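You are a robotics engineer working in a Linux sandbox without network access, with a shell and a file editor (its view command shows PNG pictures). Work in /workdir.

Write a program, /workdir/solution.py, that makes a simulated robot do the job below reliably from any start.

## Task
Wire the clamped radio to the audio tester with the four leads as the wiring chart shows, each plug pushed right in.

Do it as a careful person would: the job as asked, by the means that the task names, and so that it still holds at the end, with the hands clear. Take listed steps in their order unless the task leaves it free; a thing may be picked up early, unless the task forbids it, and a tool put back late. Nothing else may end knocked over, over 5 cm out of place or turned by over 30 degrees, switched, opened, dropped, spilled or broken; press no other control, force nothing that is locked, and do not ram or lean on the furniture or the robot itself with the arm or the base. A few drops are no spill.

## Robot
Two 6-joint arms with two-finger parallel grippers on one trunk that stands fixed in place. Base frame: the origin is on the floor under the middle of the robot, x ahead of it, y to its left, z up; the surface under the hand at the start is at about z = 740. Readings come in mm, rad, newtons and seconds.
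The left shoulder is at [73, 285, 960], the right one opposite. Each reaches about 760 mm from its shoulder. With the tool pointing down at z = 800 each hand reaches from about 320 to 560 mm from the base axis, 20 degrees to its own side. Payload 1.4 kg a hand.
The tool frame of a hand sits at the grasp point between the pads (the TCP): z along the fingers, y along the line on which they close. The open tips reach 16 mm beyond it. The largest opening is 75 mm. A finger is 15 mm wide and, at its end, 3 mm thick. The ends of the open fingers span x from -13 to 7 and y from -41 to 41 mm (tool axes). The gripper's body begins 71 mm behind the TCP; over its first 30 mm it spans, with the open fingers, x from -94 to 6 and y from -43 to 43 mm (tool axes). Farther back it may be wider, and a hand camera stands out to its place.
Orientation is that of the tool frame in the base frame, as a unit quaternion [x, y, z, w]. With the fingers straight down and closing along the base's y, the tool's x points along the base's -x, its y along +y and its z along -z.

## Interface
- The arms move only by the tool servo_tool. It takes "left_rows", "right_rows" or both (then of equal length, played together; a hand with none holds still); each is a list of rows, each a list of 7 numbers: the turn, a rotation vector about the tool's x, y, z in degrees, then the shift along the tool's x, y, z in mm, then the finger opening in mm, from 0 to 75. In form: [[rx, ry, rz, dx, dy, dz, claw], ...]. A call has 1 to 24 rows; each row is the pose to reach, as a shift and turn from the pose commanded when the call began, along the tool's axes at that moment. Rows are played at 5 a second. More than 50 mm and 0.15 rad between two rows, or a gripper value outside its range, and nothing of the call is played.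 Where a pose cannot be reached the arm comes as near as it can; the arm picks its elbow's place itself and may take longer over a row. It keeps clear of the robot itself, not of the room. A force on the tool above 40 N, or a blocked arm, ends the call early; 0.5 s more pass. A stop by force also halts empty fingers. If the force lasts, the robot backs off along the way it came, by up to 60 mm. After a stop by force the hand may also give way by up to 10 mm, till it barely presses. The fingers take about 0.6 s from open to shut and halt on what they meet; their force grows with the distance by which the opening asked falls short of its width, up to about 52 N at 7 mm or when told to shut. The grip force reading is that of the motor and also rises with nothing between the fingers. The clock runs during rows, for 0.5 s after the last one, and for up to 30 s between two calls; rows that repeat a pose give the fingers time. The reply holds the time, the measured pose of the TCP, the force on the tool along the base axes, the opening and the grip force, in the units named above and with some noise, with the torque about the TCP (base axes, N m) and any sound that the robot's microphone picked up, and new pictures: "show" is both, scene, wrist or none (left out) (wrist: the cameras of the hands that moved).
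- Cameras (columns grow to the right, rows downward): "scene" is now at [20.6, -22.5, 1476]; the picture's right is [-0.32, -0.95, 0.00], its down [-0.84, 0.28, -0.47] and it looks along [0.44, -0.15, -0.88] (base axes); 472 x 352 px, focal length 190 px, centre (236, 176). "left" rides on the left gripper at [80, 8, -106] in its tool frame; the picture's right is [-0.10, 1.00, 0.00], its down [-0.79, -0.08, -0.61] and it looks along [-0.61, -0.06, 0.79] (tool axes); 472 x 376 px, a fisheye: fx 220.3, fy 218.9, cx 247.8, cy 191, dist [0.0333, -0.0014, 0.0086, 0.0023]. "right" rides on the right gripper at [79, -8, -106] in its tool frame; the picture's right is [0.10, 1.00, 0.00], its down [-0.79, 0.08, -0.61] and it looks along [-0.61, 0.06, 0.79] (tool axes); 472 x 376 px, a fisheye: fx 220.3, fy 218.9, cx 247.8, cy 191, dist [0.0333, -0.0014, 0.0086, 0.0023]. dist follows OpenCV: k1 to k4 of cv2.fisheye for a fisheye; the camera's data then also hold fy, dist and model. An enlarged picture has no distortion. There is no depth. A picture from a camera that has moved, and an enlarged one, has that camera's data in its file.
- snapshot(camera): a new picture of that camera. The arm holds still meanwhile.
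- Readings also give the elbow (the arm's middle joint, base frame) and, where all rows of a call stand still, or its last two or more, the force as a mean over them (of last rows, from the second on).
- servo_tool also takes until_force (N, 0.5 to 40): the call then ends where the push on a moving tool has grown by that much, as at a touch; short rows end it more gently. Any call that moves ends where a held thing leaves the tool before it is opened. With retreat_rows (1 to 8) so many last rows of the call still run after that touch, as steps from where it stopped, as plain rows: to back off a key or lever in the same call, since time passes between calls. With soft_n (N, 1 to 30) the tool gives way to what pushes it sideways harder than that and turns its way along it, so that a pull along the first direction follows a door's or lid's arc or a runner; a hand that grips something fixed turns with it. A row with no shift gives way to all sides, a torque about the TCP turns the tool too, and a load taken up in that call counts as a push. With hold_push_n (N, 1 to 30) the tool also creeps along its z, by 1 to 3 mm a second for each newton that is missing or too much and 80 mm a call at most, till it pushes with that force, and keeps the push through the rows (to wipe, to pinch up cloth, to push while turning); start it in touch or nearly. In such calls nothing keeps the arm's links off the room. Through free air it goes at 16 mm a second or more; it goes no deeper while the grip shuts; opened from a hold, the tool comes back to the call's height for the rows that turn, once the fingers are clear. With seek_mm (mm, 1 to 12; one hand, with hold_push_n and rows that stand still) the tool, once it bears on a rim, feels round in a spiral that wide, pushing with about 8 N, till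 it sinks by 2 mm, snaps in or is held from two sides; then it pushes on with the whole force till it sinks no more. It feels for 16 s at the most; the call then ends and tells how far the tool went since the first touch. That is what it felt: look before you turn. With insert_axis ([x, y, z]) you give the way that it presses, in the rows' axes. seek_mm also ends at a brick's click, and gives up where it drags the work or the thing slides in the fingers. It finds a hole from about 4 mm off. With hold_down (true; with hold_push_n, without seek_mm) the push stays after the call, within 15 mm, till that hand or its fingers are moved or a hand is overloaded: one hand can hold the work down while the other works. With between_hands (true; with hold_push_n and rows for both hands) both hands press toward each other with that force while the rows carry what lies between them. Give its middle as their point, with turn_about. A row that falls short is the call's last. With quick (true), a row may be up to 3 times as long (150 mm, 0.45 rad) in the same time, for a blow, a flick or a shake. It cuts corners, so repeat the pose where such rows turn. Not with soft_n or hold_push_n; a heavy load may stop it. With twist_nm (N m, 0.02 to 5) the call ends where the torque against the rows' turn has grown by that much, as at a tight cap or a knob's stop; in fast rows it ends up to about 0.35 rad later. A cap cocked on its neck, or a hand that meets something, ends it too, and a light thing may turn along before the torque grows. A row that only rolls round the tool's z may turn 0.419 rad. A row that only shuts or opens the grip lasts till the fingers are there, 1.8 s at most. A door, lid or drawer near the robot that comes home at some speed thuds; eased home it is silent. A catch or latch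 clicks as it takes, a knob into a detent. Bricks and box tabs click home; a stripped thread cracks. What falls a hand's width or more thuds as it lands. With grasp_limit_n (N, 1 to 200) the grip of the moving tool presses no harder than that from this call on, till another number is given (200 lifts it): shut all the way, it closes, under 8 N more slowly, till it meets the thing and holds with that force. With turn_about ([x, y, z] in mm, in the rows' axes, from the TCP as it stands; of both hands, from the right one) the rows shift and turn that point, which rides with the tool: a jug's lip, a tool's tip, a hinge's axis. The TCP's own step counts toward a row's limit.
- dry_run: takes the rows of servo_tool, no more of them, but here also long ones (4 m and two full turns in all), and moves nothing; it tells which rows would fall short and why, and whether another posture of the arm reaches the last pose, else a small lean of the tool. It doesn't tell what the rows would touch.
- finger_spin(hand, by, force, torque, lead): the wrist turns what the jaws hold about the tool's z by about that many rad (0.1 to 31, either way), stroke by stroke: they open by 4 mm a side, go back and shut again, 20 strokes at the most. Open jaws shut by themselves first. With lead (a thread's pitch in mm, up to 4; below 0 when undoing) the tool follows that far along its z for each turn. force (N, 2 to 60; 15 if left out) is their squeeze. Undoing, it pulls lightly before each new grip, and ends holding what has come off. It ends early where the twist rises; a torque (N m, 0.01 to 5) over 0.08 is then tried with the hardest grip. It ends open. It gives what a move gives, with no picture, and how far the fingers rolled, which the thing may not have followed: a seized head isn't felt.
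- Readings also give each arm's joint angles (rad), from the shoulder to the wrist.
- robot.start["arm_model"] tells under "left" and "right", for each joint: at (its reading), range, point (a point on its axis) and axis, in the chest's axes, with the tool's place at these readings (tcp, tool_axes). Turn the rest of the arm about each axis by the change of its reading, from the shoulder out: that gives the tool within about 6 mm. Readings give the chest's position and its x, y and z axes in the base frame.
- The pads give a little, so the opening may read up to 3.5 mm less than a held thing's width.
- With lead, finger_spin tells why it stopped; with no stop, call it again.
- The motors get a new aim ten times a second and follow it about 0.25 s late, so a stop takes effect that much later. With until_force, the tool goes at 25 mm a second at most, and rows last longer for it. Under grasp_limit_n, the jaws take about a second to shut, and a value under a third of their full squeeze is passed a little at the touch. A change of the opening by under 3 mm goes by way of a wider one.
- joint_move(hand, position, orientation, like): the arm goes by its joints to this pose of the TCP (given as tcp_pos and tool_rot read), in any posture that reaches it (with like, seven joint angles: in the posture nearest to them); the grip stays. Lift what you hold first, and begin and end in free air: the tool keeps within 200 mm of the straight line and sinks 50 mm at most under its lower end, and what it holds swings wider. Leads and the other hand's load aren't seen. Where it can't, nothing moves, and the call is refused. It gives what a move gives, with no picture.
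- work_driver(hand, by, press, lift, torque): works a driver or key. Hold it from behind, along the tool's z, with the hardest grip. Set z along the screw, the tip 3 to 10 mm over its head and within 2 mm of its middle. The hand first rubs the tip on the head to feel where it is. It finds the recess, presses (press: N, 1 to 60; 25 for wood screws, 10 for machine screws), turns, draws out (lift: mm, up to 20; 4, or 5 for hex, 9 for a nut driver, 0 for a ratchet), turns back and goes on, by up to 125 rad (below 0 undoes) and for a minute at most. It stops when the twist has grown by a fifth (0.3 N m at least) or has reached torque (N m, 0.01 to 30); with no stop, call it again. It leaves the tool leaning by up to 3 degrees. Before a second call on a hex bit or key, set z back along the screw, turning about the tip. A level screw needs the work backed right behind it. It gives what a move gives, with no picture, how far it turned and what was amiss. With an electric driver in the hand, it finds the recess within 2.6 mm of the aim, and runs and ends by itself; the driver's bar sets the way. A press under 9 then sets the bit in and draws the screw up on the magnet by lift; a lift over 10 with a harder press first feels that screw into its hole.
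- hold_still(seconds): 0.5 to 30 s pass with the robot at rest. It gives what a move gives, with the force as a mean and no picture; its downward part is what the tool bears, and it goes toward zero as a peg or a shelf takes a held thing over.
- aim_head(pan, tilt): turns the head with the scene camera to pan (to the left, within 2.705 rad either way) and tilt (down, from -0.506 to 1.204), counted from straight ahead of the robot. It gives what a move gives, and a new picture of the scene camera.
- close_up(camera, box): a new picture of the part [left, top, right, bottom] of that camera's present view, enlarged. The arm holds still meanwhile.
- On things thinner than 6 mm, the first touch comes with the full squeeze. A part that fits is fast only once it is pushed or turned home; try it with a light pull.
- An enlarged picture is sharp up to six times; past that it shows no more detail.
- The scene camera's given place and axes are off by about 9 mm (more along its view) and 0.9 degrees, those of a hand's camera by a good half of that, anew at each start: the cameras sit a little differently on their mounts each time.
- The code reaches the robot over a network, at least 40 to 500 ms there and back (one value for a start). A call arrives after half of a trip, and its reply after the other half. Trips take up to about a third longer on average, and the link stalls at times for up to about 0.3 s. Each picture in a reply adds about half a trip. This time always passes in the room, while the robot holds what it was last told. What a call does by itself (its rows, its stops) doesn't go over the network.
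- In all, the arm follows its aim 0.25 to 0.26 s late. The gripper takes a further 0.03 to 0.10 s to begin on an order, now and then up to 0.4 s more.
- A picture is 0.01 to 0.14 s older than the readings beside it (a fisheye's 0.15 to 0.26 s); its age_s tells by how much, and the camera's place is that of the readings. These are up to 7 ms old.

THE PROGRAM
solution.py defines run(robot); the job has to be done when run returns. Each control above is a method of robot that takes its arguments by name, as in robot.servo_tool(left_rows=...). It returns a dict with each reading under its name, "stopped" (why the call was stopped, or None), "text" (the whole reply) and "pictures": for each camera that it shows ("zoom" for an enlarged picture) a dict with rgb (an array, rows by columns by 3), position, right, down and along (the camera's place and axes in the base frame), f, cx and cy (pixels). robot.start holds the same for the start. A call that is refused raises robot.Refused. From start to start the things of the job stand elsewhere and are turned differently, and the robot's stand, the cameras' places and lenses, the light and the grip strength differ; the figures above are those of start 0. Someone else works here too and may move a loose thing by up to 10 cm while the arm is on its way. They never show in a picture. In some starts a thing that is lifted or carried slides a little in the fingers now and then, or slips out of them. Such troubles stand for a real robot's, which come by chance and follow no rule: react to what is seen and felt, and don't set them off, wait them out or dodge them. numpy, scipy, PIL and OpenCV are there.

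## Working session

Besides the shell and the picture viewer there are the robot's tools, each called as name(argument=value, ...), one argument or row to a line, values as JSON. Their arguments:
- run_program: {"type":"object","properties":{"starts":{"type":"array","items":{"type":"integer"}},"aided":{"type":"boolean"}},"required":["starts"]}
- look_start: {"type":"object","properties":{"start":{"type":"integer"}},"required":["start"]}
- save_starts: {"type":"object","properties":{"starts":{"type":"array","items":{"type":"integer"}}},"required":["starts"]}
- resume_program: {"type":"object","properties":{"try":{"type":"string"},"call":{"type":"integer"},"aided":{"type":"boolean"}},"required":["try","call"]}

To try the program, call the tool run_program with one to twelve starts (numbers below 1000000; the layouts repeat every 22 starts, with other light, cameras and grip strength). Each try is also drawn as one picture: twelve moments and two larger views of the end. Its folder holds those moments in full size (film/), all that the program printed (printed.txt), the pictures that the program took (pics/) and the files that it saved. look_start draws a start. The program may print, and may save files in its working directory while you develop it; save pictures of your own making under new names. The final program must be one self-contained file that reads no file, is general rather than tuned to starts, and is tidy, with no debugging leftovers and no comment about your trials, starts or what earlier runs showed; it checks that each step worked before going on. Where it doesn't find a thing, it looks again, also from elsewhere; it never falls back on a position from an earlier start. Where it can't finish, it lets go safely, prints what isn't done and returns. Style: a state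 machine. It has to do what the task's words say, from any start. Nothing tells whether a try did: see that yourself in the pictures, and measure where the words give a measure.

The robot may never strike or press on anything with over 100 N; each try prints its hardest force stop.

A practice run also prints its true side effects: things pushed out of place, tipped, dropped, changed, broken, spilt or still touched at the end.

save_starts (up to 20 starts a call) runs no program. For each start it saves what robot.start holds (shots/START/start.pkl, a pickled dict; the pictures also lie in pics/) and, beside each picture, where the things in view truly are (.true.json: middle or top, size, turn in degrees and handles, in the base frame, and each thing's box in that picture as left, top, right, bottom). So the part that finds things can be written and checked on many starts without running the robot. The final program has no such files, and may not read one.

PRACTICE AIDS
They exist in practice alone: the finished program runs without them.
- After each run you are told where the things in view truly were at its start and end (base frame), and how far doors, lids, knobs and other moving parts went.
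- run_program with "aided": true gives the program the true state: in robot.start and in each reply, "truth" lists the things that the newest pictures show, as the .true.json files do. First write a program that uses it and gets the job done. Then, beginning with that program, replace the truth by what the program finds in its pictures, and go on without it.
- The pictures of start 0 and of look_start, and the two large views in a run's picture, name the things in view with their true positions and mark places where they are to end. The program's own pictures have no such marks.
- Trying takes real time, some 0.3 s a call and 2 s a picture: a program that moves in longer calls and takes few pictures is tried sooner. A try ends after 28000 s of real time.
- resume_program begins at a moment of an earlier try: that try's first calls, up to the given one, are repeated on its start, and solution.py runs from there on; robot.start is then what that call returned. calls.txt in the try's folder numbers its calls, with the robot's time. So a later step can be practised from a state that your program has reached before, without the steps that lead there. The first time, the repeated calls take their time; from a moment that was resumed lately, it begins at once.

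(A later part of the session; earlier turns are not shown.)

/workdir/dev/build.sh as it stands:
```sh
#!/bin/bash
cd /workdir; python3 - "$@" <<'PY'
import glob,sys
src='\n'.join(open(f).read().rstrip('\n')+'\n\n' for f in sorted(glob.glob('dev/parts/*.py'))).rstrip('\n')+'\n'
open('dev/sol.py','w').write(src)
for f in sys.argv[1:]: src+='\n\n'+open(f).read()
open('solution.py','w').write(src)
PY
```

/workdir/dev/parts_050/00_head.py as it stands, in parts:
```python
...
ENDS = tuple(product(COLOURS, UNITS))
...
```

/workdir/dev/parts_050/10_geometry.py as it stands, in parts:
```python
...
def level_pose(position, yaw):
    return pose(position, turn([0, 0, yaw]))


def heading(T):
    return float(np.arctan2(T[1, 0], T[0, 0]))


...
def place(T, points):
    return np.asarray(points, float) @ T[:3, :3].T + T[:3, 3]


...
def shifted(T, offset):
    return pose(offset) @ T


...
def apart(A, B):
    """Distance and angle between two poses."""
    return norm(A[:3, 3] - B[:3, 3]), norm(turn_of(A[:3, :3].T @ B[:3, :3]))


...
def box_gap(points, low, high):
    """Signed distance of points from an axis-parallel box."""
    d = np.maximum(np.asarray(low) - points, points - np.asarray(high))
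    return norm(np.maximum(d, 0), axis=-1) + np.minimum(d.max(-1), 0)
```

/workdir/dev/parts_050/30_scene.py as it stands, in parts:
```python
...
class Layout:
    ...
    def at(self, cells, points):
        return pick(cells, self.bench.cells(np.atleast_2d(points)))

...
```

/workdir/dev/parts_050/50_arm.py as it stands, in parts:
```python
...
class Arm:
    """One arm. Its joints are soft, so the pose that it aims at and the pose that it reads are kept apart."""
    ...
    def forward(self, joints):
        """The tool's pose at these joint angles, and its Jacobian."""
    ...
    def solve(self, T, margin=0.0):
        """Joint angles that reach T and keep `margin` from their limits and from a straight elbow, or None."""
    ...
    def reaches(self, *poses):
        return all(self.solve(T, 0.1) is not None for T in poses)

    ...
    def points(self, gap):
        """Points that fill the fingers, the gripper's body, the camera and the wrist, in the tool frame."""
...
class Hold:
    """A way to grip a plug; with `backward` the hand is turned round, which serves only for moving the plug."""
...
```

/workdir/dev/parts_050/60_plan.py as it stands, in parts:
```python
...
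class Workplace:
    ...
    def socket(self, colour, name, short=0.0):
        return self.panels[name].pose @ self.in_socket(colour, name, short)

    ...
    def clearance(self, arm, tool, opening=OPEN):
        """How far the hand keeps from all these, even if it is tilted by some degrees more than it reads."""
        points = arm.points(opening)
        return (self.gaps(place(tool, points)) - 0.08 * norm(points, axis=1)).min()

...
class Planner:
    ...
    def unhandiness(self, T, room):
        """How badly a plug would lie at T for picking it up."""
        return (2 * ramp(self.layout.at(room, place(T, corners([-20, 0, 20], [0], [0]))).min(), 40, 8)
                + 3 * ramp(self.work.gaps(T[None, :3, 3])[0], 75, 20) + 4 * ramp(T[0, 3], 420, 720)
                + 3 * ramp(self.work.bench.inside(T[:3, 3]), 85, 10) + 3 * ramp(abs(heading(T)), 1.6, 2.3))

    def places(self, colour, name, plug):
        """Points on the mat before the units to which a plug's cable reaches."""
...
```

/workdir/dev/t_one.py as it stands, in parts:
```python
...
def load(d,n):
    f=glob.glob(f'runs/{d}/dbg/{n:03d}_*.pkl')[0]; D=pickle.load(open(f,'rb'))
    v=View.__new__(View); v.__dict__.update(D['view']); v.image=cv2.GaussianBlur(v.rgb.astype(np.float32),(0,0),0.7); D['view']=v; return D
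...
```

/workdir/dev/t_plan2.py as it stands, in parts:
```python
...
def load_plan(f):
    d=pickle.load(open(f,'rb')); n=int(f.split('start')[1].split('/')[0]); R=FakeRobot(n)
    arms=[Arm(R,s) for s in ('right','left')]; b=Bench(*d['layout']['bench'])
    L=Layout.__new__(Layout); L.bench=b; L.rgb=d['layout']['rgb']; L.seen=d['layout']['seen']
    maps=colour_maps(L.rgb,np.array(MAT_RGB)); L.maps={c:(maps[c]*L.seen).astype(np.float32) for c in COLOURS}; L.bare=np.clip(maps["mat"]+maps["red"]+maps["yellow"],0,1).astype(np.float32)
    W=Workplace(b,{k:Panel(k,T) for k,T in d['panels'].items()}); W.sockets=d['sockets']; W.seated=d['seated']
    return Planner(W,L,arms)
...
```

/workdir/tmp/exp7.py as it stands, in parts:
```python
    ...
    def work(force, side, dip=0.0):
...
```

```bash
cd /workdir; cat dev/parts/40_plug.py dev/parts/45_panel.py
```

```text
# ---------------------------------------------------------------- fingers and plugs, seen from a hand

def finger_bodies(tool, gap):
    """Both fingers as convex pieces."""
    return [place(tool, (piece + [0, gap / 2, 0]) * [1, side, 1])
            for side in (1, -1) for piece in (FINGER[:8], FINGER[4:])]


def camera_offset(view, tool, gap):
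    """How far the hand's camera truly lies from its given place (tool axes), judged by the fingertips, or None."""
    maps = colour_maps(view.image, view.mat)
    dark = (view.image.max(2) < 0.75 * view.mat[1]) & (maps["mat"] < 0.5)
    labels = cv2.connectedComponents(cv2.morphologyEx(dark.astype(np.uint8), cv2.MORPH_OPEN, disc(2)))[1]
    rows, sums = [], []
    for side in (1, -1):
        tip = (FINGER_TIP + [0, gap / 2, 0]) * [1, side, 1]
        end, root = view.project(place(tool, [tip, tip + [0, 2 * side, -18]]))
        near = np.zeros(labels.shape, np.uint8)
        cv2.circle(near, tuple(int(v) for v in root), int(1.2 * norm(end - root)), 1, -1)
        finger = np.argwhere(labels == np.bincount(labels[(near > 0) & (labels > 0)], minlength=1).argmax())[:, ::-1]
        finger = finger[norm(finger - end, axis=1) < 1.5 * norm(end - root)]
        if len(finger) < 100:
            return None
        forward = finger @ unit(end - root)
        ray = view.ray(finger[forward > forward.max() - 3].mean(0)) @ tool[:3, :3]
        rows.append(np.eye(3) - np.outer(ray, ray))
        sums.append(rows[-1] @ (tip - place(inv(tool), view.origin)))
    offset = np.linalg.lstsq(np.vstack(rows), np.concatenate(sums), rcond=None)[0]
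    return offset if norm(offset) < 26 and norm(np.vstack(rows) @ offset - np.concatenate(sums)) < 1.5 else None


def silhouette(core, rounding, eye):
    """Points about 1 mm apart on the outline of a convex body seen from `eye`, and the outward directions there.

    The body is the hull of the points `core`, grown by `rounding`."""
    plane = np.linalg.svd(eye[None])[2][1:].T * norm(eye)
    hull = core[cv2.convexHull((unit(core - eye) @ plane).astype(np.float32), returnPoints=False)[:, 0]]
    points, outward = [], []
    for a, b in zip(hull, np.roll(hull, -1, 0)):
        normal = unit(np.cross(b - a, a - eye))
        normal *= np.sign(normal @ (a - core.mean(0)))
        count = int(norm((unit(b - eye) - unit(a - eye)) @ plane)) + 1
        points.extend(np.linspace(a, b, count) + normal * rounding)
        outward.extend([normal] * count)
    return np.array(points), np.array(outward)


def sight_gap(points, line, eye):
    """How far points appear from the nearest point of a line, seen from `eye`."""
    return norm(unit(points - eye)[:, None] - unit(line - eye), axis=2).min(1) * norm(eye)


class PlugFinder:
    """Finds a plug of one colour in a picture by its colour and its outline."""
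    HIDDEN = 0.4                # what a point counts that another lead covers

    def __init__(self, view, colour):
        self.view, self.colour = view, colour
        maps = colour_maps(view.image, view.mat, 0.45)
        self.fill = self.skin = maps[colour].astype(np.float32)
        r, g, b = np.moveaxis(np.log(view.image + 8), -1, 0)
        grey = np.minimum(r + b - 2 * g, 0)
        self.inner = {"red": r - g, "yellow": (r + g) / 2 - b, "white": grey + np.minimum(r, b),
                      "black": grey - np.minimum(np.maximum(r, g), np.float32(np.log(view.mat[1] + 8)))}[colour]
        self.spill = self.fill * np.float32(0.6 if colour in ("red", "yellow") else 0)
        if colour == "black":
            self.skin = np.maximum(self.fill, maps["grey"]).astype(np.float32)
        self.bare = (maps["mat"] * (1 - self.skin) * (colour != "black")).astype(np.float32)
        maps = colour_maps(view.image, view.mat)
        others = {"red": ("yellow", "white"), "yellow": ("red", "white")}.get(colour, ("red", "yellow"))
        leads = (sum(maps[other] for other in others) > 0.7).astype(np.uint8)
        self.covered = cv2.dilate(cv2.morphologyEx(leads, cv2.MORPH_OPEN, disc(4)), disc(2))

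    def outline(self, T):
        """Points on the plug's outline, and the outward directions there, in its frame.

        The glossy black body mirrors the mat where it is seen edge-on, so its long pin stands in for those parts."""
        eye = place(inv(T), self.view.origin)
        core = corners(*zip(PLUG_ROUNDING - PLUG_HALF, PLUG_HALF - PLUG_ROUNDING))
        points, outward = silhouette(core, PLUG_ROUNDING - GLINT[self.colour], eye)
        clear = sight_gap(points, np.linspace([-18, 0, 0], [-45, 0, -4], 12), eye) > 3
        if self.colour == "black":
            facing = np.sign(points) * unit(eye)
            clear &= ~((facing[:, :2] > 0) & (facing[:, :2] < 0.45) & (np.abs(points[:, :2]) > PLUG_HALF[:2] - 1.5)
                       & (points[:, 2:] < 4)).any(1)
            axis = np.linspace([PLUG_HALF[0], 0, 0], [PLUG_HALF[0] + PIN_LENGTH["black"] - PIN_SHEEN, 0, 0], 20)
            ring = 1.2 * np.array([[0, np.cos(a), np.sin(a)] for a in np.arange(0, 6.2, np.pi / 4)])
            pin, away = silhouette(np.vstack([axis[0] + ring, axis[-1] + ring]), PIN_SHEEN, eye)
            ahead = eye[0] + (pin[:, 0] - eye[0]) * (eye[2] - PLUG_HALF[2]) / (eye[2] - pin[:, 2]) > PLUG_HALF[0] + 1
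            clear &= (sight_gap(points, axis, eye) > 3) | (ahead.sum() < 3)
            return np.vstack([points[clear], pin[ahead]]), np.vstack([outward[clear], away[ahead]])
        return points[clear], outward[clear]

    def scores(self, T, shifts, margin):
        """How well the plug fits at the pose T moved by each of these shifts, from 0 to 1."""
        points, outward = (part[::2] for part in self.outline(T))
        body = corners([-10, -3, 4], [-4, 0, 4], [3])
        inside, outside, middle = (self.view.project(place(T, ring) + (shifts @ T[:3, :3].T)[:, None])
                                   for ring in (points - margin * outward, points + margin * outward, body))
        edge = ramp(pick(self.inner, inside) - pick(self.inner, outside), 0.03, 0.3)
        edge = edge * pick(self.skin, inside) * (1 - pick(self.spill, outside)) - pick(self.bare, inside)
        edge = np.where(pick(self.covered, inside) | pick(self.covered, outside), self.HIDDEN, edge)
        fill = np.where(pick(self.covered, middle), self.HIDDEN, pick(self.fill, middle))
        return (0.7 * edge.mean(1) + 0.3 * fill.mean(1)) * self.view.sees(place(T, shifts), 10)

    def search(self, guess, shifts, turns):
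        """The three best fitting poses, some way apart, among these shifts and turns of a guess."""
        scores = np.array([self.scores(guess @ pose(rotation=turn(vector)), shifts @ turn(vector), 1.5) - 0.1 * norm(vector)
                           for vector in turns])
        best = scores.max(0) - 0.001 * norm(shifts, axis=1)
        for _ in range(3):
            k = best.argmax()
            best[norm(shifts - shifts[k], axis=1) < 3.5] = -np.inf
            yield guess @ pose(shifts[k], turn(turns[scores[:, k].argmax()]))

    def fit(self, T, prior, spread):
        """The pose refined on the outline, and how well it fits, from 0 to 1."""
        for reach in (2.5, 1.8, 1.2, 0.8):
            points, outward = self.outline(T)
            misfit, _ = outline_misfit(self.view, T, points, outward, reach, self.covered, self.inner)
            T = settle(T, [(misfit, 0.2 + 0.25 * reach)], prior, spread)
        hidden = pick(self.covered, self.view.project(place(T, points))).sum()
        share = ((np.abs(misfit(T)) < 0.5).sum() + self.HIDDEN * hidden) / len(points)
        return T, (share + self.scores(T, np.zeros((1, 3)), 1.2)[0]) / 2

    def has_cable(self, T):
        """Whether the cable leaves the end that the pose takes for the rear."""
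        strips = (place(T, corners(way * np.arange(22, 32, 2), range(-4, 5), [0])).reshape(5, 9, 3) for way in (-1, 1))
        rear, front = (pick(self.fill, self.view.project(strip)).max(1).mean() for strip in strips)
        return rear > 0.5 or rear > front

    def best(self, trials, least):
        """The best pose from these trials, each the arguments of a fit, or None. A later one must be clearly better."""
        best, bar = None, least
        for trial in trials:
            T, fitness = self.fit(*trial)
            best, bar = (T, fitness + 0.06) if fitness > bar else (best, max(bar, least + 0.06))
            if bar > 0.86:
                break
        return best

    def lying(self, guess, radius):
        """Trials for a lying plug: as far off as guessed, then nearer (a stretched arm sags), then up on one edge."""
        steps, turns = np.arange(-radius, radius + 1, 2.0), corners([0], [0], np.radians(np.arange(-24, 25, 8)))
        shifts, sure = corners(steps, steps, [0]), radius < 20
        spread = np.array([4, 6, 4, 0.04, 0.03, 0.1] if sure else [10, 10, 8, 0.06, 0.06, 0.2])
        first = next(self.search(guess, shifts, turns))
        yield first, guess if sure else first, spread
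        depths = np.outer([-8, 0, 8, 16, 24, 32], unit(place(inv(guess), self.view.origin)))
        for T in self.search(guess, (shifts + depths[:, None]).reshape(-1, 3), turns):
            yield T, T, spread
        for roll in (0.5, -0.5):
            T = first @ pose(rotation=turn([roll, 0, 0]))
            yield T, T, np.r_[spread[:3], 0.2, spread[4:]]

    def on_bench(self, guess, radius):
        """A lying plug within `radius` of a guess: its pose, or None."""
        return self.best(self.lying(guess, radius), 0.6 if radius < 20 else 0.54)

    def in_hand(self, guess):
        """A plug between the fingers, or None. It may have slid in them, but keeps the pitch that it was gripped at."""
        across = np.cross(unit(place(inv(guess), self.view.origin) * [1, 0, 1]), [0, 1, 0])
        starts = self.search(guess, np.outer(np.arange(-8, 8.1, 0.5), across), np.zeros((1, 3)))
        return self.best(((T, T, [2, 0.2, 2, 0.003, 0.006, 0.003]) for T in starts), 0.42)
# ---------------------------------------------------------------- panels, seen from a hand

class Panel:
    """The front of a unit. Its labels and holes are learnt from one picture and tracked in later ones."""
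    CELL, PATCH = 0.4, 12
    HALF_WIDTH, LOW, HIGH = 86.0, -8.0, 20.0
    SPREAD = np.array([30, 30, 30, 0.06, 0.06, 0.06])

    def __init__(self, name, T):
        self.name, self.pose = name, T
        self.marks = None
        self.patches = []
        half, foot, top = FACE[name]
        ys, zs = np.linspace(4 - half, half - 4, 40), np.linspace(foot + 4, top - 4, 10)
        edges = ((corners([0], ys, [top]), [0, 0, 1]), (corners([0], ys, [foot]), [0, 0, -1]),
                 (corners([0], [half], zs), [0, 1, 0]), (corners([0], [-half], zs), [0, -1, 0]))
        self.rim = np.vstack([points for points, _ in edges])
        self.outward = np.vstack([np.tile(way, (len(points), 1)) for points, way in edges]).astype(float)

    def _ink(self, view, T, margin=0.0):
        grid = face_grid(T, self.CELL, self.HALF_WIDTH + margin, self.LOW - margin, self.HIGH + margin)
        return ink(view.colours(grid), int(11 / self.CELL)), grid

    def _point(self, row, column):
        return [0.0, self.HALF_WIDTH - column * self.CELL, self.HIGH - row * self.CELL]

    def learn(self, view, hidden):
        """Fits the pose to the four holes and the rim and keeps the face's marks; gives the pose as seen, or None."""
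        pixels = find_holes(view, self.pose)
        if pixels is None:
            return None
        holes = point_misfit(view, SOCKETS, pixels)
        T = settle(self.pose, [(holes, 20)], self.pose, [200, 200, 200, 0.002, 0.002, 0.002])
        T = settle(T, [(holes, 0.2)], self.pose, self.SPREAD)
        for reach in (4, 2, 1):
            rim, _ = outline_misfit(view, T, self.rim, self.outward, reach, hidden)
            T = settle(T, [(holes, 0.1), (rim, 0.3 + 0.2 * reach)], self.pose, self.SPREAD)
        self.marks, grid = self._ink(view, T)
        if np.abs(holes(T)).max() > 0.8 or pick(hidden, view.project(grid)).any() or not view.sees(grid).all():
            return None
        spots = [(y, LABEL_Z) for y in np.arange(-80, 81, 3.0)] + [(y, 0) for y in SOCKETS[:, 1]]
        boxes = [(round((self.HIGH - z) / self.CELL), round((self.HALF_WIDTH - y) / self.CELL)) for y, z in spots]
        self.patches = [box for box in boxes if (self._patch(self.marks, *box) > 0.25).mean() > 0.1]
        return T

    def _patch(self, marks, row, column, margin=0):
        return marks[row - self.PATCH:row + self.PATCH + 2 * margin + 1, column - self.PATCH:column + self.PATCH + 2 * margin + 1]

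    def _likeness(self, view, T, hidden, reach):
        """For each patch, how well its visible part matches at each shift up to `reach`."""
        cells = round(reach / self.CELL)
        marks, grid = self._ink(view, T, cells * self.CELL)
        clear = ((pick(hidden, view.project(grid)) == 0) & view.sees(grid)).astype(np.float32)
        return [correlation(self._patch(marks, *box, cells), self._patch(clear, *box, cells), self._patch(self.marks, *box))
                for box in self.patches], cells

    def track(self, view, hidden, guess, reach):
        """The pose as seen in this picture, looked for within `reach` of a guess, or None."""
        maps, cells = self._likeness(view, guess, hidden, reach)
        votes = sum(cv2.dilate(np.maximum(match - 0.6, 0) ** 2, disc(reach / 4)) for match in maps)
        row, column = np.unravel_index(cv2.GaussianBlur(votes, (0, 0), 2).argmax(), votes.shape)
        T = guess @ pose([0, (cells - column) * self.CELL, (cells - row) * self.CELL])
        spread = np.repeat([0.5, 0.002], 3) * min(reach, 24)
        for near in (min(6, reach / 2), 2.8, 1.6):
            maps, cells = self._likeness(view, T, hidden, near)
            points, seen = [], []
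            for (row, column), match in zip(self.patches, maps):
                down, right = np.unravel_index(match.argmax(), match.shape)
                around = match[max(down - 1, 0):down + 2, max(right - 1, 0):right + 2]
                if match.max() > 0.75 and around.shape == (3, 3) and around.all():
                    points.append(self._point(row, column))
                    seen.append(self._point(row + down - cells + peak(around[:, 1]), column + right - cells + peak(around[1])))
            if len(points) < 4:
                return None
            marks = point_misfit(view, np.array(points), view.project(place(T, seen)))
            T = settle(T, [(marks, 0.15 * near)], guess, spread)
            rim, _ = outline_misfit(view, T, self.rim, self.outward, 0.6 * near, hidden)
            T = settle(T, [(marks, 0.15 * near), (rim, 0.3 * near)], guess, spread)
        agree = (norm(marks(T).reshape(-1, 2), axis=1) < 0.6).sum()
        edge = (np.abs(rim(T)) < 0.6).sum()
        return T if agree >= max(4, 0.6 * len(points)) and agree + edge / 3 >= 11 else None

    def labels(self):
        """The four labels' pictures, from left to right."""
        rows = np.s_[:round((self.HIGH - LABEL_Z + 5) / self.CELL)]
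        middles = np.round((self.HALF_WIDTH - SOCKETS[:, 1]) / self.CELL).astype(int)
        return [self.marks[rows, middle - 51:middle + 52] for middle in middles]

    def bores(self):
        """The four holes' radii, from left to right."""
        row = round(self.HIGH / self.CELL)
        holes = [self.marks[row - 14:row + 15, middle - 14:middle + 15]
                 for middle in np.round((self.HALF_WIDTH - SOCKETS[:, 1]) / self.CELL).astype(int)]
        return np.array([np.sqrt((hole > 0.5 * hole.max()).sum() / np.pi) * self.CELL for hole in holes])


def correlation(picture, clear, patch):
    """How well a patch matches the clear part of a picture at each shift; 0 where too little of it is clear."""
    def sums(a, b):
        return cv2.matchTemplate(a, b, cv2.TM_CCORR)

    ones, shown = np.ones_like(patch), picture * clear
    count = np.maximum(sums(clear, ones), 1)
    mine, its = sums(shown, ones), sums(clear, patch)
    scatter = (sums(shown ** 2, ones) - mine ** 2 / count) * (sums(clear, patch ** 2) - its ** 2 / count)
    enough = (count > 0.6 * patch.size) & (its > 0.6 * patch.sum())
    return enough * (sums(shown, patch) - mine * its / count) / np.sqrt(np.maximum(scatter, 1e-2))


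def peak(values):
    """Where the parabola through three values peaks, counted from the middle one."""
    return float(np.clip(0.5 * (values[0] - values[2]) / min(values[0] - 2 * values[1] + values[2], -1e-6), -1, 1))
```

```bash
cd /workdir; cat dev/parts/60_plan.py
```

```text
# ---------------------------------------------------------------- what to do next

@dataclass
class Step:
    """Work on one end of a lead: the end that belongs in `unit`."""
    cost: float
    colour: str
    unit: str
    arm: Arm


@dataclass
class Job(Step):
    """Take the plug that lies at `plug` to its socket, or else lay it down at the handier `spot`."""
    plug: np.ndarray
    hold: Hold
    spot: np.ndarray = None

    @property
    def tool(self):
        return self.plug @ self.hold.pose


@dataclass
class Tug(Step):
    """Pinch the cable with the hand at `tool` and shift it by `pull`, to bring its plug within reach."""
    tool: np.ndarray
    pull: np.ndarray


class Workplace:
    """The bench, the units and the plugs that sit in them."""

    def __init__(self, bench, panels):
        self.bench, self.panels = bench, panels
        self.sockets = {}
        self.seated = set()
        self.failures = Counter()           # by end, a pair of colour and unit
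        self.misses = Counter()             # pushes beside the hole, by end
        self.fumbles = Counter()            # failed grasps in a row, by end
        self.setbacks = []                  # the steps that are not to be repeated: failed ones, and tugs
        self.phantoms = []                  # the jobs whose plug was seen from the head but not from close by

    @property
    def face_x(self):
        return min(panel.pose[0, 3] for panel in self.panels.values())

    def in_socket(self, colour, name, short=0.0):
        """A plug's pose in its panel's frame when it is `short` of being right in."""
        return pose(SOCKETS[self.sockets[name][colour]] - [PLUG_HALF[0] + short, 0, 0])

    def socket(self, colour, name, short=0.0):
        return self.panels[name].pose @ self.in_socket(colour, name, short)

    def solids(self):
        """What stands on the bench, as boxes (pose, low corner, high corner); the last one holds the chart."""
        return ([(panel.pose, *HOUSING[name]) for name, panel in self.panels.items()]
                + [(self.socket(*end), (-28, -8, -8), (15, 8, 8)) for end in sorted(self.seated)]
                + [(self.panels["radio"].pose, (180, -520, -46), (420, 95, 320))])

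    def gaps(self, points):
        """How far points keep from the solids, the wall, the tool cabinet and the robot's stand."""
        gaps = [box_gap(place(inv(T), points), low, high) for T, low, high in self.solids()]
        return np.min([*gaps, points[:, 1] - self.bench.right + 30,
                       box_gap(points, (self.bench.front + 210, self.bench.left + 35, 0), (2000, 2000, 980)),
                       box_gap(points, (-500, -500, 0), (170, 500, 895))], 0)

    def clearance(self, arm, tool, opening=OPEN):
        """How far the hand keeps from all these, even if it is tilted by some degrees more than it reads."""
        points = arm.points(opening)
        return (self.gaps(place(tool, points)) - 0.08 * norm(points, axis=1)).min()

    def awkwardness(self, arm, tool):
        """The cost of gripping at a pose where the arm sways or sags, or where it has failed before."""
        failed = [apart(tool, step.tool) for step in self.setbacks if step.arm is arm]
        return (3 * arm.unsteadiness(tool) + ramp(norm((tool[:3, 3] - arm.pivots[0])[:2]), 500, 600)
                + sum(0.7 + (angle < 0.15) for distance, angle in failed if distance < 30))

    def route(self, arm, goal):
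        """Postures that lead to `goal`, by way of a folded arm where the hand would else come near something."""
        folded = [np.r_[joints[0], arm.FOLDED[1:]] for joints in (arm.joints, goal)]
        routes = ([goal], [np.r_[goal[0], arm.joints[1:]], goal], [np.r_[arm.joints[0], goal[1:]], goal], [*folded, goal])
        return min(routes, key=lambda route: len(route) / 25
                   + sum(ramp(self.clearance(arm, T), 70, -30) ** 2 for T in arm.arc(route, 12)))

    def anchor(self, colour):
        """Where the cable leaves the lead's seated plug, or None."""
        return next((self.socket(*end, 25)[:3, 3] for end in self.seated if end[0] == colour), None)


class Planner:
    """Chooses the next step from one layout."""
    HOLDS = sorted((Hold(*np.radians([lean, roll]), backward) for roll in range(-21, 22, 7) for lean, backward in
                    [*product((0, 10), (False, True)), *product(range(20, 46, 5), [False])]), key=lambda hold: hold.cost)

    def __init__(self, work, layout, arms):
        self.work, self.layout, self.arms = work, layout, arms
        self.loose = {colour: self.likely(colour) for colour in COLOURS}

    def likely(self, colour):
        """The poses of a lead's loose plugs, as far as they are seen."""
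        found = [(score - 0.15 * sum(job.colour == colour and apart(T, job.plug)[0] < 12 for job in self.work.phantoms), T)
                 for score, T in self.layout.plugs(colour)]
        found = [T for score, T in sorted(found, key=lambda item: -item[0]) if score > self.layout.LIKELY]
        return found[:sum((colour, name) not in self.work.seated for name in UNITS)]

    def open_ends(self):
        """For each end that is not in its socket: its colour, its unit and where its plug lies, or None."""
        middle = np.mean([panel.pose[1, 3] for panel in self.work.panels.values()])
        for colour in COLOURS:
            names = [name for name in UNITS if (colour, name) not in self.work.seated]
            plugs = sorted(self.loose[colour], key=lambda T: -T[1, 3])
            if len(plugs) == 1 and plugs[0][1, 3] < middle:
                names.reverse()
            pairing = product if colour == "black" else zip             # the long lead reaches either way round
            yield from ((colour, name, plug) for name, plug in pairing(names, (plugs + [None, None])[:len(names)]))

    def choose(self):
        """The cheapest step that brings an open end nearer to its socket, or None."""
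        best = None
        for urgency, colour, name, plug in sorted(((self.urgency(*end), *end) for end in self.open_ends()), key=lambda e: e[0]):
            if best is not None and best.cost <= urgency:
                break
            step = next(filter(None, self.steps(colour, name, plug)), None)
            if step is not None:
                step.cost += urgency
                best = step if best is None or step.cost < best.cost else best
        return best

    def steps(self, colour, name, plug):
        """The ways to bring an end nearer to its socket, the best first; None for each that cannot be had."""
        anchor = self.work.anchor(colour)
        others = [anchor] if anchor is not None else [T[:3, 3] for T in self.loose[colour] if T is not plug]
        if plug is not None:
            strand = self.layout.strand(colour, place(plug, [-12, 0, 0]))
            if self.remote(plug):
                yield self.tug(colour, name, *strand, others)
            if self.work.fumbles[colour, name] < 2:
                yield self.job(colour, name, plug, self.arms)
            if not self.remote(plug):
                yield self.tug(colour, name, *strand, others)
        if others:
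            points, along = self.layout.strand(colour, others[0])
            yield self.tug(colour, name, points, along.max(initial=0) - along, others, cost=2 + 7 * (plug is not None))
        else:
            yield self.tug(colour, name, *self.layout.strand(colour), others)

    def remote(self, plug):
        """Whether a plug is out of sight or lies far back, so that it had better be drawn forward by its cable."""
        return plug is None or plug[0, 3] > self.work.face_x + 110

    def overhang(self, colour, plug):
        """How far back a plug's cable falls over the bench's left edge, from 0 to 1.

        The hinder strand of a hanging loop is taken first, or the loop may hook round the corner."""
        bench = self.work.bench
        points = [] if plug is None else self.layout.strand(colour, place(plug, [-12, 0, 0]))[0]
        return ramp(points[-1, 0] - bench.front, 0, 150) if len(points) and points[-1, 1] > bench.left - 25 else 0.0

    def urgency(self, colour, name, plug):
        """Least for plugs near the panels and for a lead that is half done; the long black one comes last.

        An end waits while its cable would hang down from the socket onto another lead's plug."""
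        cost = 0.8 * self.work.failures[colour, name]
        if colour == "black":
            return cost + 45 - 5 * self.remote(plug) + 6 * (name == "tester") - 4.5 * self.overhang(colour, plug)
        below = inv(self.work.socket(colour, name))
        cost += 10 * any(box_gap(place(below, T[:3, 3])[:2], (-115, 0), (15, 0)) < 36
                         for other in COLOURS if other not in (colour, "black") for T in self.loose[other])
        if plug is not None and plug[0, 3] < self.work.face_x:
            ys = [panel.pose[1, 3] for panel in self.work.panels.values()]
            away = box_gap(plug[:2, 3], (self.work.face_x, min(ys) - 80), (np.inf, max(ys) + 80))
            cost -= 4 * ramp(away, 220, 60) + 8 * ramp(away, 100, 40)
        return cost + 16 - 4 * (self.work.anchor(colour) is not None)

    def usable(self, colour):
        """The holds for a plug; the black one's long pin must stay in the camera's view."""
        return [hold for hold in self.HOLDS if colour != "black" or hold.lean < 0.65]

    def holds(self, arm, plug, among):
        """Those of the holds with which an arm can grip a lying plug, with their costs."""
        for hold in among:
            tool = plug @ hold.pose
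            clearance = min(self.work.clearance(arm, tool), 12)
            if clearance > 0 and arm.reaches(tool, shifted(tool, [0, 0, HOVER + 20])):
                yield hold.cost + (12 - clearance) / 6 + self.work.awkwardness(arm, tool), hold

    def pushing_holds(self, arm, colour, name):
        """The holds with which an arm can push a plug into its socket."""
        able = {hold for hold in self.usable(colour) if hold.pushes and not hold.roll and arm.reaches(
            *(self.work.socket(colour, name, short) @ hold.pose for short in (-8, 90)))}
        return [hold for hold in self.HOLDS if hold.upright in able]

    def job(self, colour, name, plug, arms):
        """The plainest way to take a lying plug to its socket, or else to a handier place; or None."""
        room = self.layout.room(colour)
        covered = 1.5 * ramp(self.layout.at(room, place(plug, corners([-12, -4, 4, 12], [0], [0]))).min(), 9, 4)
        pushing = {arm: self.pushing_holds(arm, colour, name) for arm in self.arms}
        options = []
        for arm in arms:
            stretch = ramp(norm((self.work.socket(colour, name)[:3, 3] - arm.pivots[0])[:2]), 450, 620)
            options += [(cost + stretch, True, arm, hold) for cost, hold in islice(self.holds(arm, plug, pushing[arm]), 8)]
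        if min((option[0] for option in options), default=np.inf) > 3:
            options += [(cost + 2.5, False, arm, hold) for arm in arms
                        for cost, hold in islice(self.holds(arm, plug, self.usable(colour)), 10)]
        tried = set()
        for cost, direct, arm, hold in sorted(options, key=lambda option: option[0]):
            if (direct, arm, hold.upright) not in tried:
                tried.add((direct, arm, hold.upright))
                spot = None if direct else self.relay_spot(colour, name, plug, arm, hold.upright, pushing)
                if direct or spot is not None:
                    return Job(0.5 * cost + covered, colour, name, arm, plug, hold, spot)
        return None

    def squared(self, job, roll):
        """The job with the hand rolled, as far as it can be, to a plug that its cable has twisted up onto an edge."""
        rolled = replace(job.hold, roll=float(np.clip(roll, -0.37, 0.37)))
        if abs(roll) > 0.25 and abs(roll - job.hold.roll) > 0.33 and any(self.holds(job.arm, job.plug, [rolled])):
            return replace(job, hold=rolled)
        return job

    def unhandiness(self, T, room):
        """How badly a plug would lie at T for picking it up."""
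        return (2 * ramp(self.layout.at(room, place(T, corners([-20, 0, 20], [0], [0]))).min(), 40, 8)
                + 3 * ramp(self.work.gaps(T[None, :3, 3])[0], 75, 20) + 4 * ramp(T[0, 3], 420, 720)
                + 3 * ramp(self.work.bench.inside(T[:3, 3]), 85, 10) + 3 * ramp(abs(heading(T)), 1.6, 2.3))

    def places(self, colour, name, plug):
        """Points on the mat before the units to which a plug's cable reaches."""
        bench, anchor, socket = self.work.bench, self.work.anchor(colour), self.work.socket(colour, name)[:3, 3]
        points = corners(np.arange(bench.front + 55, self.work.face_x - 50, 22),
                         np.arange(bench.right + 60, bench.left - 60, 25), [PLUG_Z])
        if anchor is None:
            return points
        return points[norm(points - anchor, axis=1) < max(norm(plug[:3, 3] - anchor), norm(socket - anchor) + 20)]

    def spare_spot(self, colour, name, plug):
        """A free place on the mat near a held plug, to lay it down."""
        room = self.layout.room(None)
        spots = [level_pose(point, heading(plug)) for point in self.places(colour, name, plug)
                 if point[0] < self.work.face_x - 85]
        return min(spots, key=lambda T: self.unhandiness(T, room) + norm((T - plug)[:2, 3]) / 70)

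    def relay_spot(self, colour, name, plug, giver, hold, pushing):
        """A free place on the mat where an arm can lay a plug down for one of the pushing holds, or None."""
        room, socket = self.layout.room(None), self.work.socket(colour, name)[:3, 3]
        takers = [arm for arm in self.arms if pushing[arm]]
        spots = [level_pose(point, yaw) for point in self.places(colour, name, plug) for yaw in (0, 0.6, -0.6, 1.3, -1.3)
                 if norm((point - giver.pivots[0])[:2]) < 600 and any(norm((point - arm.pivots[0])[:2]) < 590 for arm in takers)]
        costs = [self.unhandiness(T, room) + 0.3 * abs(heading(T)) + norm(T[:3, 3] - socket) / 400 for T in spots]
        best, least = None, np.inf
        for k in np.argsort(costs)[:300]:
            tool = spots[k] @ hold.pose
            if costs[k] < least and self.work.clearance(giver, tool) > 8 and giver.reaches(tool):
                for arm in takers:
                    beyond = shifted(spots[k], 25 * unit((tool[:3, 3] - arm.pivots[0]) * [1, 1, 0]))
                    for cost, _ in islice(self.holds(arm, beyond, pushing[arm][:12]), 1):
                        best, least = (spots[k], costs[k] + cost) if costs[k] + cost < least else (best, least)
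        return best

    def tug(self, colour, name, points, along, others, cost=2.0):
        """A pull at a strand of cable that draws its plug forward, or None.

        `along` counts from the end that leads to the plug; `others` is where the lead's other plug is, if known."""
        if not len(points):
            return None
        anchor, end = self.work.anchor(colour), points[along.argmin()]
        room, crowd = self.layout.room(colour), self.layout.at(self.layout.crowd(colour), points)
        costs = np.abs(along - 75) / 150 + 8 * ramp(self.layout.at(room, points), 36, 8) ** 2
        free = (along > 30) & (along < 400) & (crowd < 1.35 * np.median(crowd))
        tethers = np.full(len(points), np.inf)
        if anchor is not None:
            free &= norm(points - anchor, axis=1) > 85
            tethers = np.maximum(norm(points - anchor, axis=1), 0.8 * (along.max() - along))
        best, least = None, np.inf
        for k in sorted(np.nonzero(free)[0][::2], key=lambda k: costs[k]):
            for arm in self.arms if costs[k] < least else []:
                for grip, pinch in sorted(self.pinches(arm, cable_pose(points, points[k])), key=lambda option: option[0])[:1]:
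                    for rest, pull in self.pulls(pinch, end, along[k], room, others, tethers[k]):
                        if costs[k] + grip + rest < least and self.can_pull(arm, pinch, pull):
                            best, least = Tug(cost, colour, name, arm, pinch, pull), costs[k] + grip + rest
        return best

    def pinches(self, arm, cable):
        """The tool's poses in which an arm can pinch a cable, with their costs."""
        outward = (cable[:3, 3] - arm.pivots[0])[:2]
        about = np.pi * (cable[:2, 0] @ outward < 0)
        for askew, lean in product((0, 0.4, -0.4, 0.8, -0.8), (0.0, 0.25)):
            pinch = cable @ pose([0, 0, 8.5], turn([0, 0, about + askew]) @ leaning(lean))
            clearance = min(self.work.clearance(arm, pinch, PINCH_OPEN), 12)
            if (norm(outward) < 620 and clearance > 1 and arm.reaches(pinch, shifted(pinch, [0, 0, 90]))
                    and arm.unsteadiness(pinch) < 0.5):
                yield 1.5 * abs(askew) + lean + (12 - clearance) / 10 + self.work.awkwardness(arm, pinch), pinch

    def pulls(self, pinch, end, trailing, room, others, tether):
        """Shifts of a pinched cable, within `tether` of its other end, with their costs, the least first.

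        The fingers should not cross another lead, and the trailing end should come to lie well and by itself."""
        options = []
        for angle, length in product(np.radians(np.arange(0, 360, 20)), (70, 110, 150, 200)):
            pull = length * np.array([np.cos(angle), np.sin(angle), 0])
            path, tail = np.linspace(0, 1, 11)[:, None] * pull + pinch[:3, 3] * [1, 1, 0], end * [1, 1, 0]
            slack = max(norm(tail - path[0]), 0.9 * trailing)
            for hand in path:
                tail = hand + unit(tail - hand) * min(slack, norm(tail - hand))
            rest = level_pose(tail + [0, 0, PLUG_Z], np.arctan2(*(tail - hand)[1::-1]))
            if (norm((tail - end)[:2]) > 32 + trailing / 7 and self.work.bench.inside(hand) > 30
                    and all(norm((hand - other)[:2]) < tether for other in others)):
                crossing = ramp(self.layout.at(room, path[2:]).min(), 32, 12)
                crowding = sum(ramp(norm((tail - other)[:2]), 95, 35) for other in others)
                options.append((self.unhandiness(rest, room) + length / 300 + 4 * (crossing + crowding), pull))
        return sorted(options, key=lambda option: option[0])[:25]

    def can_pull(self, arm, pinch, pull):
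        stops = [shifted(pinch, pull * share) for share in (0.25, 0.5, 0.75, 1)]
        return all(self.work.clearance(arm, T, PINCH_OPEN) > 1 for T in stops) and arm.reaches(*stops[1::2])


def cable_pose(points, near):
    """A level pose on the cable that these points cover, next to `near` and with x along the cable."""
    points = points[norm(points - points[norm(points - near, axis=1).argmin()], axis=1) < 14]
    way = np.linalg.svd(points - points.mean(0), full_matrices=False)[2][0]
    return level_pose([*points.mean(0)[:2], PLUG_Z], np.arctan2(way[1], way[0]))
```

```bash
cd /workdir; awk '$2>=876 && $2<=896' runs/050_start339/calls.txt; awk 'length>125 {print FILENAME": "FNR": "length}' dev/parts/*.py; python3 - <<'EOF'
import pickle, numpy as np
np.set_printoptions(precision=1, suppress=True, linewidth=200)
M = pickle.load(open('/workdir/runs/050_start339/dbg/moves.pkl','rb'))
for m in M:
    if 878 < m['t'] < 896: print(m['t'], m['state'], m['side'], np.round(m['q'],2).tolist(), m['err'], m['dist'])
EOF
```

```text
461 876.5 s servo_tool
462 877.8 s servo_tool
463 879.8 s servo_tool
464 882.1 s servo_tool
465 882.3 s close_up
466 883.9 s servo_tool
467 885.0 s servo_tool
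468 886.2 s servo_tool
469 887.1 s servo_tool
470 888.0 s servo_tool
471 889.0 s servo_tool
472 890.3 s servo_tool
473 891.4 s servo_tool
474 893.1 s servo_tool
475 895.1 s servo_tool
476 895.3 s close_up
477 895.6 s close_up
478 895.9 s close_up
dev/parts/45_panel.py: 47: 130
dev/parts/45_panel.py: 72: 127
dev/parts/60_plan.py: 121: 128
dev/parts/60_plan.py: 249: 129
dev/parts/60_plan.py: 278: 126
dev/parts/70_machine.py: 113: 128
dev/parts/70_machine.py: 143: 126
dev/parts/70_machine.py: 148: 126
dev/parts/70_machine.py: 149: 131
dev/parts/70_machine.py: 408: 127
879.8 carry right [0.11, 0.19, 2.13, 0.68, 1.59, 0.12] [-0.1  1.2  2.6] 231.06232208848508
882.1 recover right [0.12, -0.25, 2.63, 0.24, 1.64, 0.12] [ 2.4 -0.4  0.5] 31.1631037808273
883.9 recover right [0.13, -0.13, 2.74, -0.0, 1.64, 0.12] [ 1.7  0.  30.7] 68.49290151248371
891.4 choose right [0.12, -0.41, 2.35, 0.68, 1.64, 0.11] [ 0.1 -0.8 65.5] 135.32404634260308
893.1 choose right [-0.46, -0.46, 2.18, 1.19, 1.59, 0.04] [ 9.1  1.7 -0.7] 141.2149542241917
895.1 approach right [0.12, -0.06, 2.28, 0.71, 1.97, 1.13] [ 3.  -0.3  6.4] 172.9503287726573
```

```bash
cd /workdir; cat > tmp/c1.py <<'EOF'
import sys, pickle, numpy as np, types
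sys.path.insert(0,'dev'); import sol as S
np.set_printoptions(precision=1, suppress=True, linewidth=200)
st = pickle.load(open('shots/339/start.pkl','rb'))
arm = S.Arm(types.SimpleNamespace(start=st), 'right')
M = pickle.load(open('/workdir/runs/050_start339/dbg/moves.pkl','rb'))
for m in M:
    if 881 < m['t'] < 885:
        T = arm.forward(m['q'])[0]; P = arm.points(14)
        g = S.box_gap(S.place(T,P), (-500,-500,0),(170,500,895)); c = g - 0.08*np.linalg.norm(P,axis=1)
        print(T[:3,3], np.degrees(np.arccos(-T[2,2])), g.min(), c.min(), S.place(T,P)[c.argmin()], P[c.argmin()])
        for dz in (-20,-50):
            X = S.shifted(T,[0,0,dz]); g = S.box_gap(S.place(X,P), (-500,-500,0),(170,500,895)); c = g - 0.08*np.linalg.norm(P,axis=1); print('  ', dz, g.min(), c.min(), arm.solve(X))
EOF
python3 tmp/c1.py; grep -l "robot's body" runs/0{29,30,31,34,50}_*/log.txt
```

```text
[ 308.1 -275.5  850.3] 30.24363711499746 -5.440739150802983 -17.436454992058614 [ 164.6 -303.2  883.7] [ 106.8  -29.8 -100.9]
   -20 -12.344269597534435 -25.54932684257555 [ 0.1 -0.2  2.7  0.1  1.6  0.1]
   -50 -22.060074849799378 -35.97069754500861 [ 0.1 -0.1  2.7 -0.1  1.6  0.1]
[ 306.3 -275.2  812.2] 30.924629916470273 -22.826758235476518 -36.73738093068575 [ 145.5 -303.1  872.2] [ 106.8  -29.8 -133.9]
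   -20 -24.520826555590645 -38.43144925079988 [ 0.1 -0.   2.8 -0.1  1.6  0.1]
   -50 -24.520826555590645 -38.43144925079988 [ 0.1  0.1  2.8 -0.4  1.6  0.1]
runs/030_start309/log.txt
runs/031_start330/log.txt
runs/031_start331/log.txt
runs/050_start339/log.txt
```

```bash
cd /workdir; for f in runs/030_start309 runs/031_start330 runs/031_start331; do grep -B3 -A2 "robot's body" $f/log.txt | cut -c1-170; echo; done; cat runs/0{29,30,31,34,50}_*/log.txt | grep note | grep -v "robot's body" | cut -c8-120 | sed 's/[0-9.]\+/N/g' | sort | uniq -c | sort -rn | head
```

```text
 488.7 BACK_OFF
 491.1 !! back_off Interrupted the plug does not go in
 491.1 RECOVER
 492.6   note left hand out of reach, approached as far as the arm can: row 4 (row 4: the arm would meet the robot's body; short by 14.0 mm and 0.0 rad)
 493.5   note left hand out of reach, approached as far as the arm can: row 1 (row 1: the arm would meet the robot's body; short by 22.0 mm and 0.0 rad)
 496.6   stopped in row 11 (left hand): the force on the tool changed by as much as 
 503.0 [113] JOB black left -> radio cost 47.4 lean 35 roll 7 at [444.1 271.6] -30 true 454 265 747 yaw -32 tilt 90

 900.2 BACK_OFF
 903.0 !! back_off Interrupted the plug does not go in
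 903.0 RECOVER
 904.8   note right hand out of reach, approached as far as the arm can: row 4 (row 4: the arm would meet the robot's body; short by 23.0 mm and 0.0 rad)
 905.9   note right hand out of reach, approached as far as the arm can: row 1 (row 1: the arm would meet the robot's body; short by 24.0 mm and 0.035 rad)
 907.3   note right hand out of reach, approached as far as the arm can: row 3 (row 3: the arm would meet the robot's body; short by 7.0 mm and 0.0 rad)
 918.8 [132] JOB black right -> tester cost 53.0 lean 35 roll 0 at [ 347.3 -406. ] -54 true 353 -402 751 yaw 34 tilt 98
 934.5   [133] bench  q 0.80 0.83 at [ 345.2 -390.9  746. ] -56 rel [-14.1   7.1 -66.3  -0.   -1.1  -1.4]  true 353 -402 751 yaw 34 tilt 98
--
 997.8 BACK_OFF
1000.9 !! back_off Interrupted the plug does not go in
1000.9 RECOVER
1002.6   note right hand out of reach, approached as far as the arm can: row 4 (row 4: the arm would meet the robot's body; short by 27.0 mm and 0.017 rad)
1003.7   note right hand out of reach, approached as far as the arm can: row 1 (row 1: the arm would meet the robot's body; short by 29.0 mm and 0.017 rad)
1004.8   note right hand out of reach, approached as far as the arm can: row 1 (row 1: the arm would meet the robot's body; short by 3.0 mm and 0.0 rad)
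1016.2 [152] JOB black right -> tester cost 54.1 lean 20 roll -14 at [ 317.3 -377.5] -42 true 327 -377 747 yaw 26 tilt 90
1032.6   [153] bench  q 0.75 0.80 at [ 318.4 -366.4  741.1] -45 rel [ -7.2   4.7 -69.6   1.1   2.   -2.8]  true 327 -377 747 yaw 26 tilt 90

 461.0 BACK_OFF
 463.4 !! back_off Interrupted the plug does not go in
 463.4 RECOVER
 464.9   note left hand out of reach, approached as far as the arm can: row 4 (row 4: the arm would meet the robot's body; short by 20.0 mm and 0.0 rad)
 465.7   note left hand out of reach, approached as far as the arm can: row 1 (row 1: the arm would meet the robot's body; short by 29.0 mm and 0.0 rad)
 467.1   note left hand out of reach, approached as far as the arm can: row 4 (row 4: the arm would meet the robot's body; short by 4.0 mm and 0.0 rad)
 472.5   note left hand out of reach, approached as far as the arm can: row 1 (row 1: the arm would meet the robot's body; short by 29.0 mm and 0.0 rad)
 475.4 [110] JOB black left -> radio cost 47.0 lean 35 roll 7 at [436.9 275.9] -30 true 456 264 747 yaw -32 tilt 90
 489.8   [111] bench  q 0.81 0.87 at [447.5 268.4 742.2] -34 rel [ 14.3  -0.  -65.9  -1.5   1.1  -4.6]  true 456 264 747 yaw -32 tilt 90

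      5   note left hand out of reach, approached as far as the arm can: row N (row N: joint N at its end (N is at the sh
```

```bash
cd /workdir; python3 - <<'EOF'
import sys; sys.path.insert(0,'dev'); from sub import sub
sub('60_plan', ('''    def spare_spot(self, colour, name, plug):
        """A free place on the mat near a held plug, to lay it down."""
        room = self.layout.room(None)
        spots = [level_pose(point, heading(plug)) for point in self.places(colour, name, plug)
                 if point[0] < self.work.face_x - 85]
        return min(spots, key=lambda T: self.unhandiness(T, room) + norm((T - plug)[:2, 3]) / 70)
''', '''    def can_lay(self, arm, tool):
        return self.work.clearance(arm, tool) > 8 and arm.reaches(tool)

    def spare_spot(self, colour, name, arm, grip):
        """A free place on the mat near a held plug, to lay it down."""
        room, plug = self.layout.room(None), arm.tool @ grip
        spots = [level_pose(point, heading(plug) + yaw) for point in self.places(colour, name, plug)
                 for yaw in (0, 0.6, -0.6) if point[0] < self.work.face_x - 75]
        spots.sort(key=lambda T: self.unhandiness(T, room) + np.dot(apart(T, plug), [1 / 70, 1]))
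        return next((T for T in spots if self.can_lay(arm, T @ inv(grip))), spots[0])
'''), ('''            if costs[k] < least and self.work.clearance(giver, tool) > 8 and giver.reaches(tool):
''', '''            if costs[k] < least and self.can_lay(giver, tool):
'''))
sub('70_machine', ("self.planner.spare_spot(*self.end, arm.tool @ self.grip)", "self.planner.spare_spot(*self.end, arm, self.grip)"))
EOF
bash dev/build.sh; ls dev; sed -n 1,40p dev/t_plan.py 2>/dev/null
```

```text
__pycache__
base.py
brief.sh
build.sh
draw.py
exp_pinch.py
gt.py
hook.py
mkexp.py
parts
parts_018
parts_019
parts_020
parts_021
parts_023
parts_024
parts_025
parts_029
parts_030
parts_031
parts_034
parts_050
sheet.py
show.py
sol.py
sol_020.py
sub.py
sv.py
t_bench.py
t_bias.py
t_black.py
t_cap.py
t_cast.py
t_chain.py
t_chain2.py
t_depth.py
t_fing.py
t_gt.py
t_hand.py
t_hand2.py
t_jam.py
t_lag.py
t_lay2.py
t_lay22.py
t_moves.py
t_multi.py
t_one.py
t_over.py
t_pinch.py
t_pitch.py
t_plan2.py
t_route.py
t_route2.py
t_seat.py
t_sock.py
t_still.py
t_sway.py
t_tips.py
t_trace.py
t_track.py
t_tug.py
t_units.py
t_why.py
top.py
vis.py
```

```bash
cd /workdir; cat dev/t_plan2.py | head -40
```

```text
import sys; sys.path.insert(0,'/workdir/dev')
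from t_track import *
class FakeRobot:
    def __init__(s,n): s.start=pickle.load(open(f'/workdir/shots/{n%22}/start.pkl','rb'))
def load_plan(f):
    d=pickle.load(open(f,'rb')); n=int(f.split('start')[1].split('/')[0]); R=FakeRobot(n)
    arms=[Arm(R,s) for s in ('right','left')]; b=Bench(*d['layout']['bench'])
    L=Layout.__new__(Layout); L.bench=b; L.rgb=d['layout']['rgb']; L.seen=d['layout']['seen']
    maps=colour_maps(L.rgb,np.array(MAT_RGB)); L.maps={c:(maps[c]*L.seen).astype(np.float32) for c in COLOURS}; L.bare=np.clip(maps["mat"]+maps["red"]+maps["yellow"],0,1).astype(np.float32)
    W=Workplace(b,{k:Panel(k,T) for k,T in d['panels'].items()}); W.sockets=d['sockets']; W.seated=d['seated']
    return Planner(W,L,arms)
def tell(j):
    if j is None: return 'None'
    s=f'{type(j).__name__} {j.cost:.1f} {j.colour} {j.unit} {j.arm.side} '
    if isinstance(j,Tug): return s+f'{j.tool[:2,3].round()} by {j.pull[:2].round()}'
    s+=f'at {j.plug[:2,3].round()} {np.degrees(heading(j.plug)):.0f} lean {np.degrees(j.hold.lean):.0f} roll {np.degrees(j.hold.roll):.0f}'+' back'*j.hold.backward
    return s+('' if j.spot is None else f' spot {j.spot[:2,3].round()} {np.degrees(heading(j.spot)):.0f}')
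if __name__=='__main__':
    run=glob.glob('/workdir/runs/'+sys.argv[1]+'*')[0]
    for n in sys.argv[2:]:
        P=load_plan(f'{run}/dbg/{int(n):03d}_layout.pkl'); t=time.time(); j=P.choose()
        print(n,tell(j),'face %.0f'%P.work.face_x,'%.1fs'%(time.time()-t))
```

```bash
cd /workdir; cat > dev/t_spare.py <<'EOF'
import sys; sys.path.insert(0,'/workdir/dev')
from t_plan2 import *
for run in sorted(glob.glob('/workdir/runs/050_*'))[:8]:
    f = sorted(glob.glob(run+'/dbg/*_layout.pkl'))[-1]
    P = load_plan(f); W = P.work
    end = next(e for e in ENDS if e not in W.seated); arm = P.arms[end[1]=='radio']
    out = []
    for lean in (0.35, 0.6, 0.8):
        grip = inv(Hold(lean).pose); arm.tool = W.socket(*end, 45) @ inv(grip); t = time.time()
        T = P.spare_spot(*end, arm, grip); tool = T @ inv(grip)
        out.append(f'{T[:2,3].round()} {np.degrees(heading(T)):.0f} c{W.clearance(arm, tool):.0f} room {P.layout.at(P.layout.room(None), T[:3,3])[0]:.0f} {time.time()-t:.1f}s')
    print(run[-3:], *end, W.socket(*end)[:2,3].round(), ' | '.join(out))
EOF
python3 dev/t_spare.py
```

```text
329 black tester [ 483. -377.] [ 401. -390.] -0 c33 room 61 0.2s | [ 401. -390.] -0 c44 room 61 0.2s | [ 401. -390.] -0 c34 room 61 0.2s
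332 black tester [ 436. -324.] [ 356. -337.] 1 c16 room 52 0.2s | [ 356. -337.] -34 c13 room 52 0.2s | [ 356. -337.] 1 c-8 room 52 1.0s
339 black tester [ 433. -271.] [ 353. -275.] -1 c11 room 29 0.2s | [ 353. -275.] -36 c12 room 29 0.2s | [ 353. -275.] -1 c-12 room 29 1.1s
350 black tester [ 483. -270.] [ 400. -282.] -1 c32 room 58 0.2s | [ 400. -282.] -1 c43 room 58 0.2s | [ 400. -282.] -1 c33 room 58 0.2s
354 black tester [ 435. -323.] [ 354. -316.] 0 c14 room 29 0.2s | [ 354. -316.] -34 c12 room 29 0.2s | [ 310. -316.] 0 c-54 room 48 0.9s
355 black tester [ 434. -269.] [ 361. -269.] -0 c21 room 42 0.2s | [ 361. -269.] 34 c28 room 42 0.2s | [ 361. -269.] 34 c12 room 42 0.2s
356 black tester [ 435. -374.] [ 353. -375.] -1 c12 room 40 0.2s | [ 353. -375.] -36 c13 room 40 0.2s | [ 375. -375.] -1 c11 room 31 0.2s
357 black tester [ 484. -426.] [ 406. -437.] -0 c28 room 55 0.2s | [ 406. -437.] -0 c39 room 55 0.2s | [ 406. -437.] -0 c39 room 55 0.2s
```

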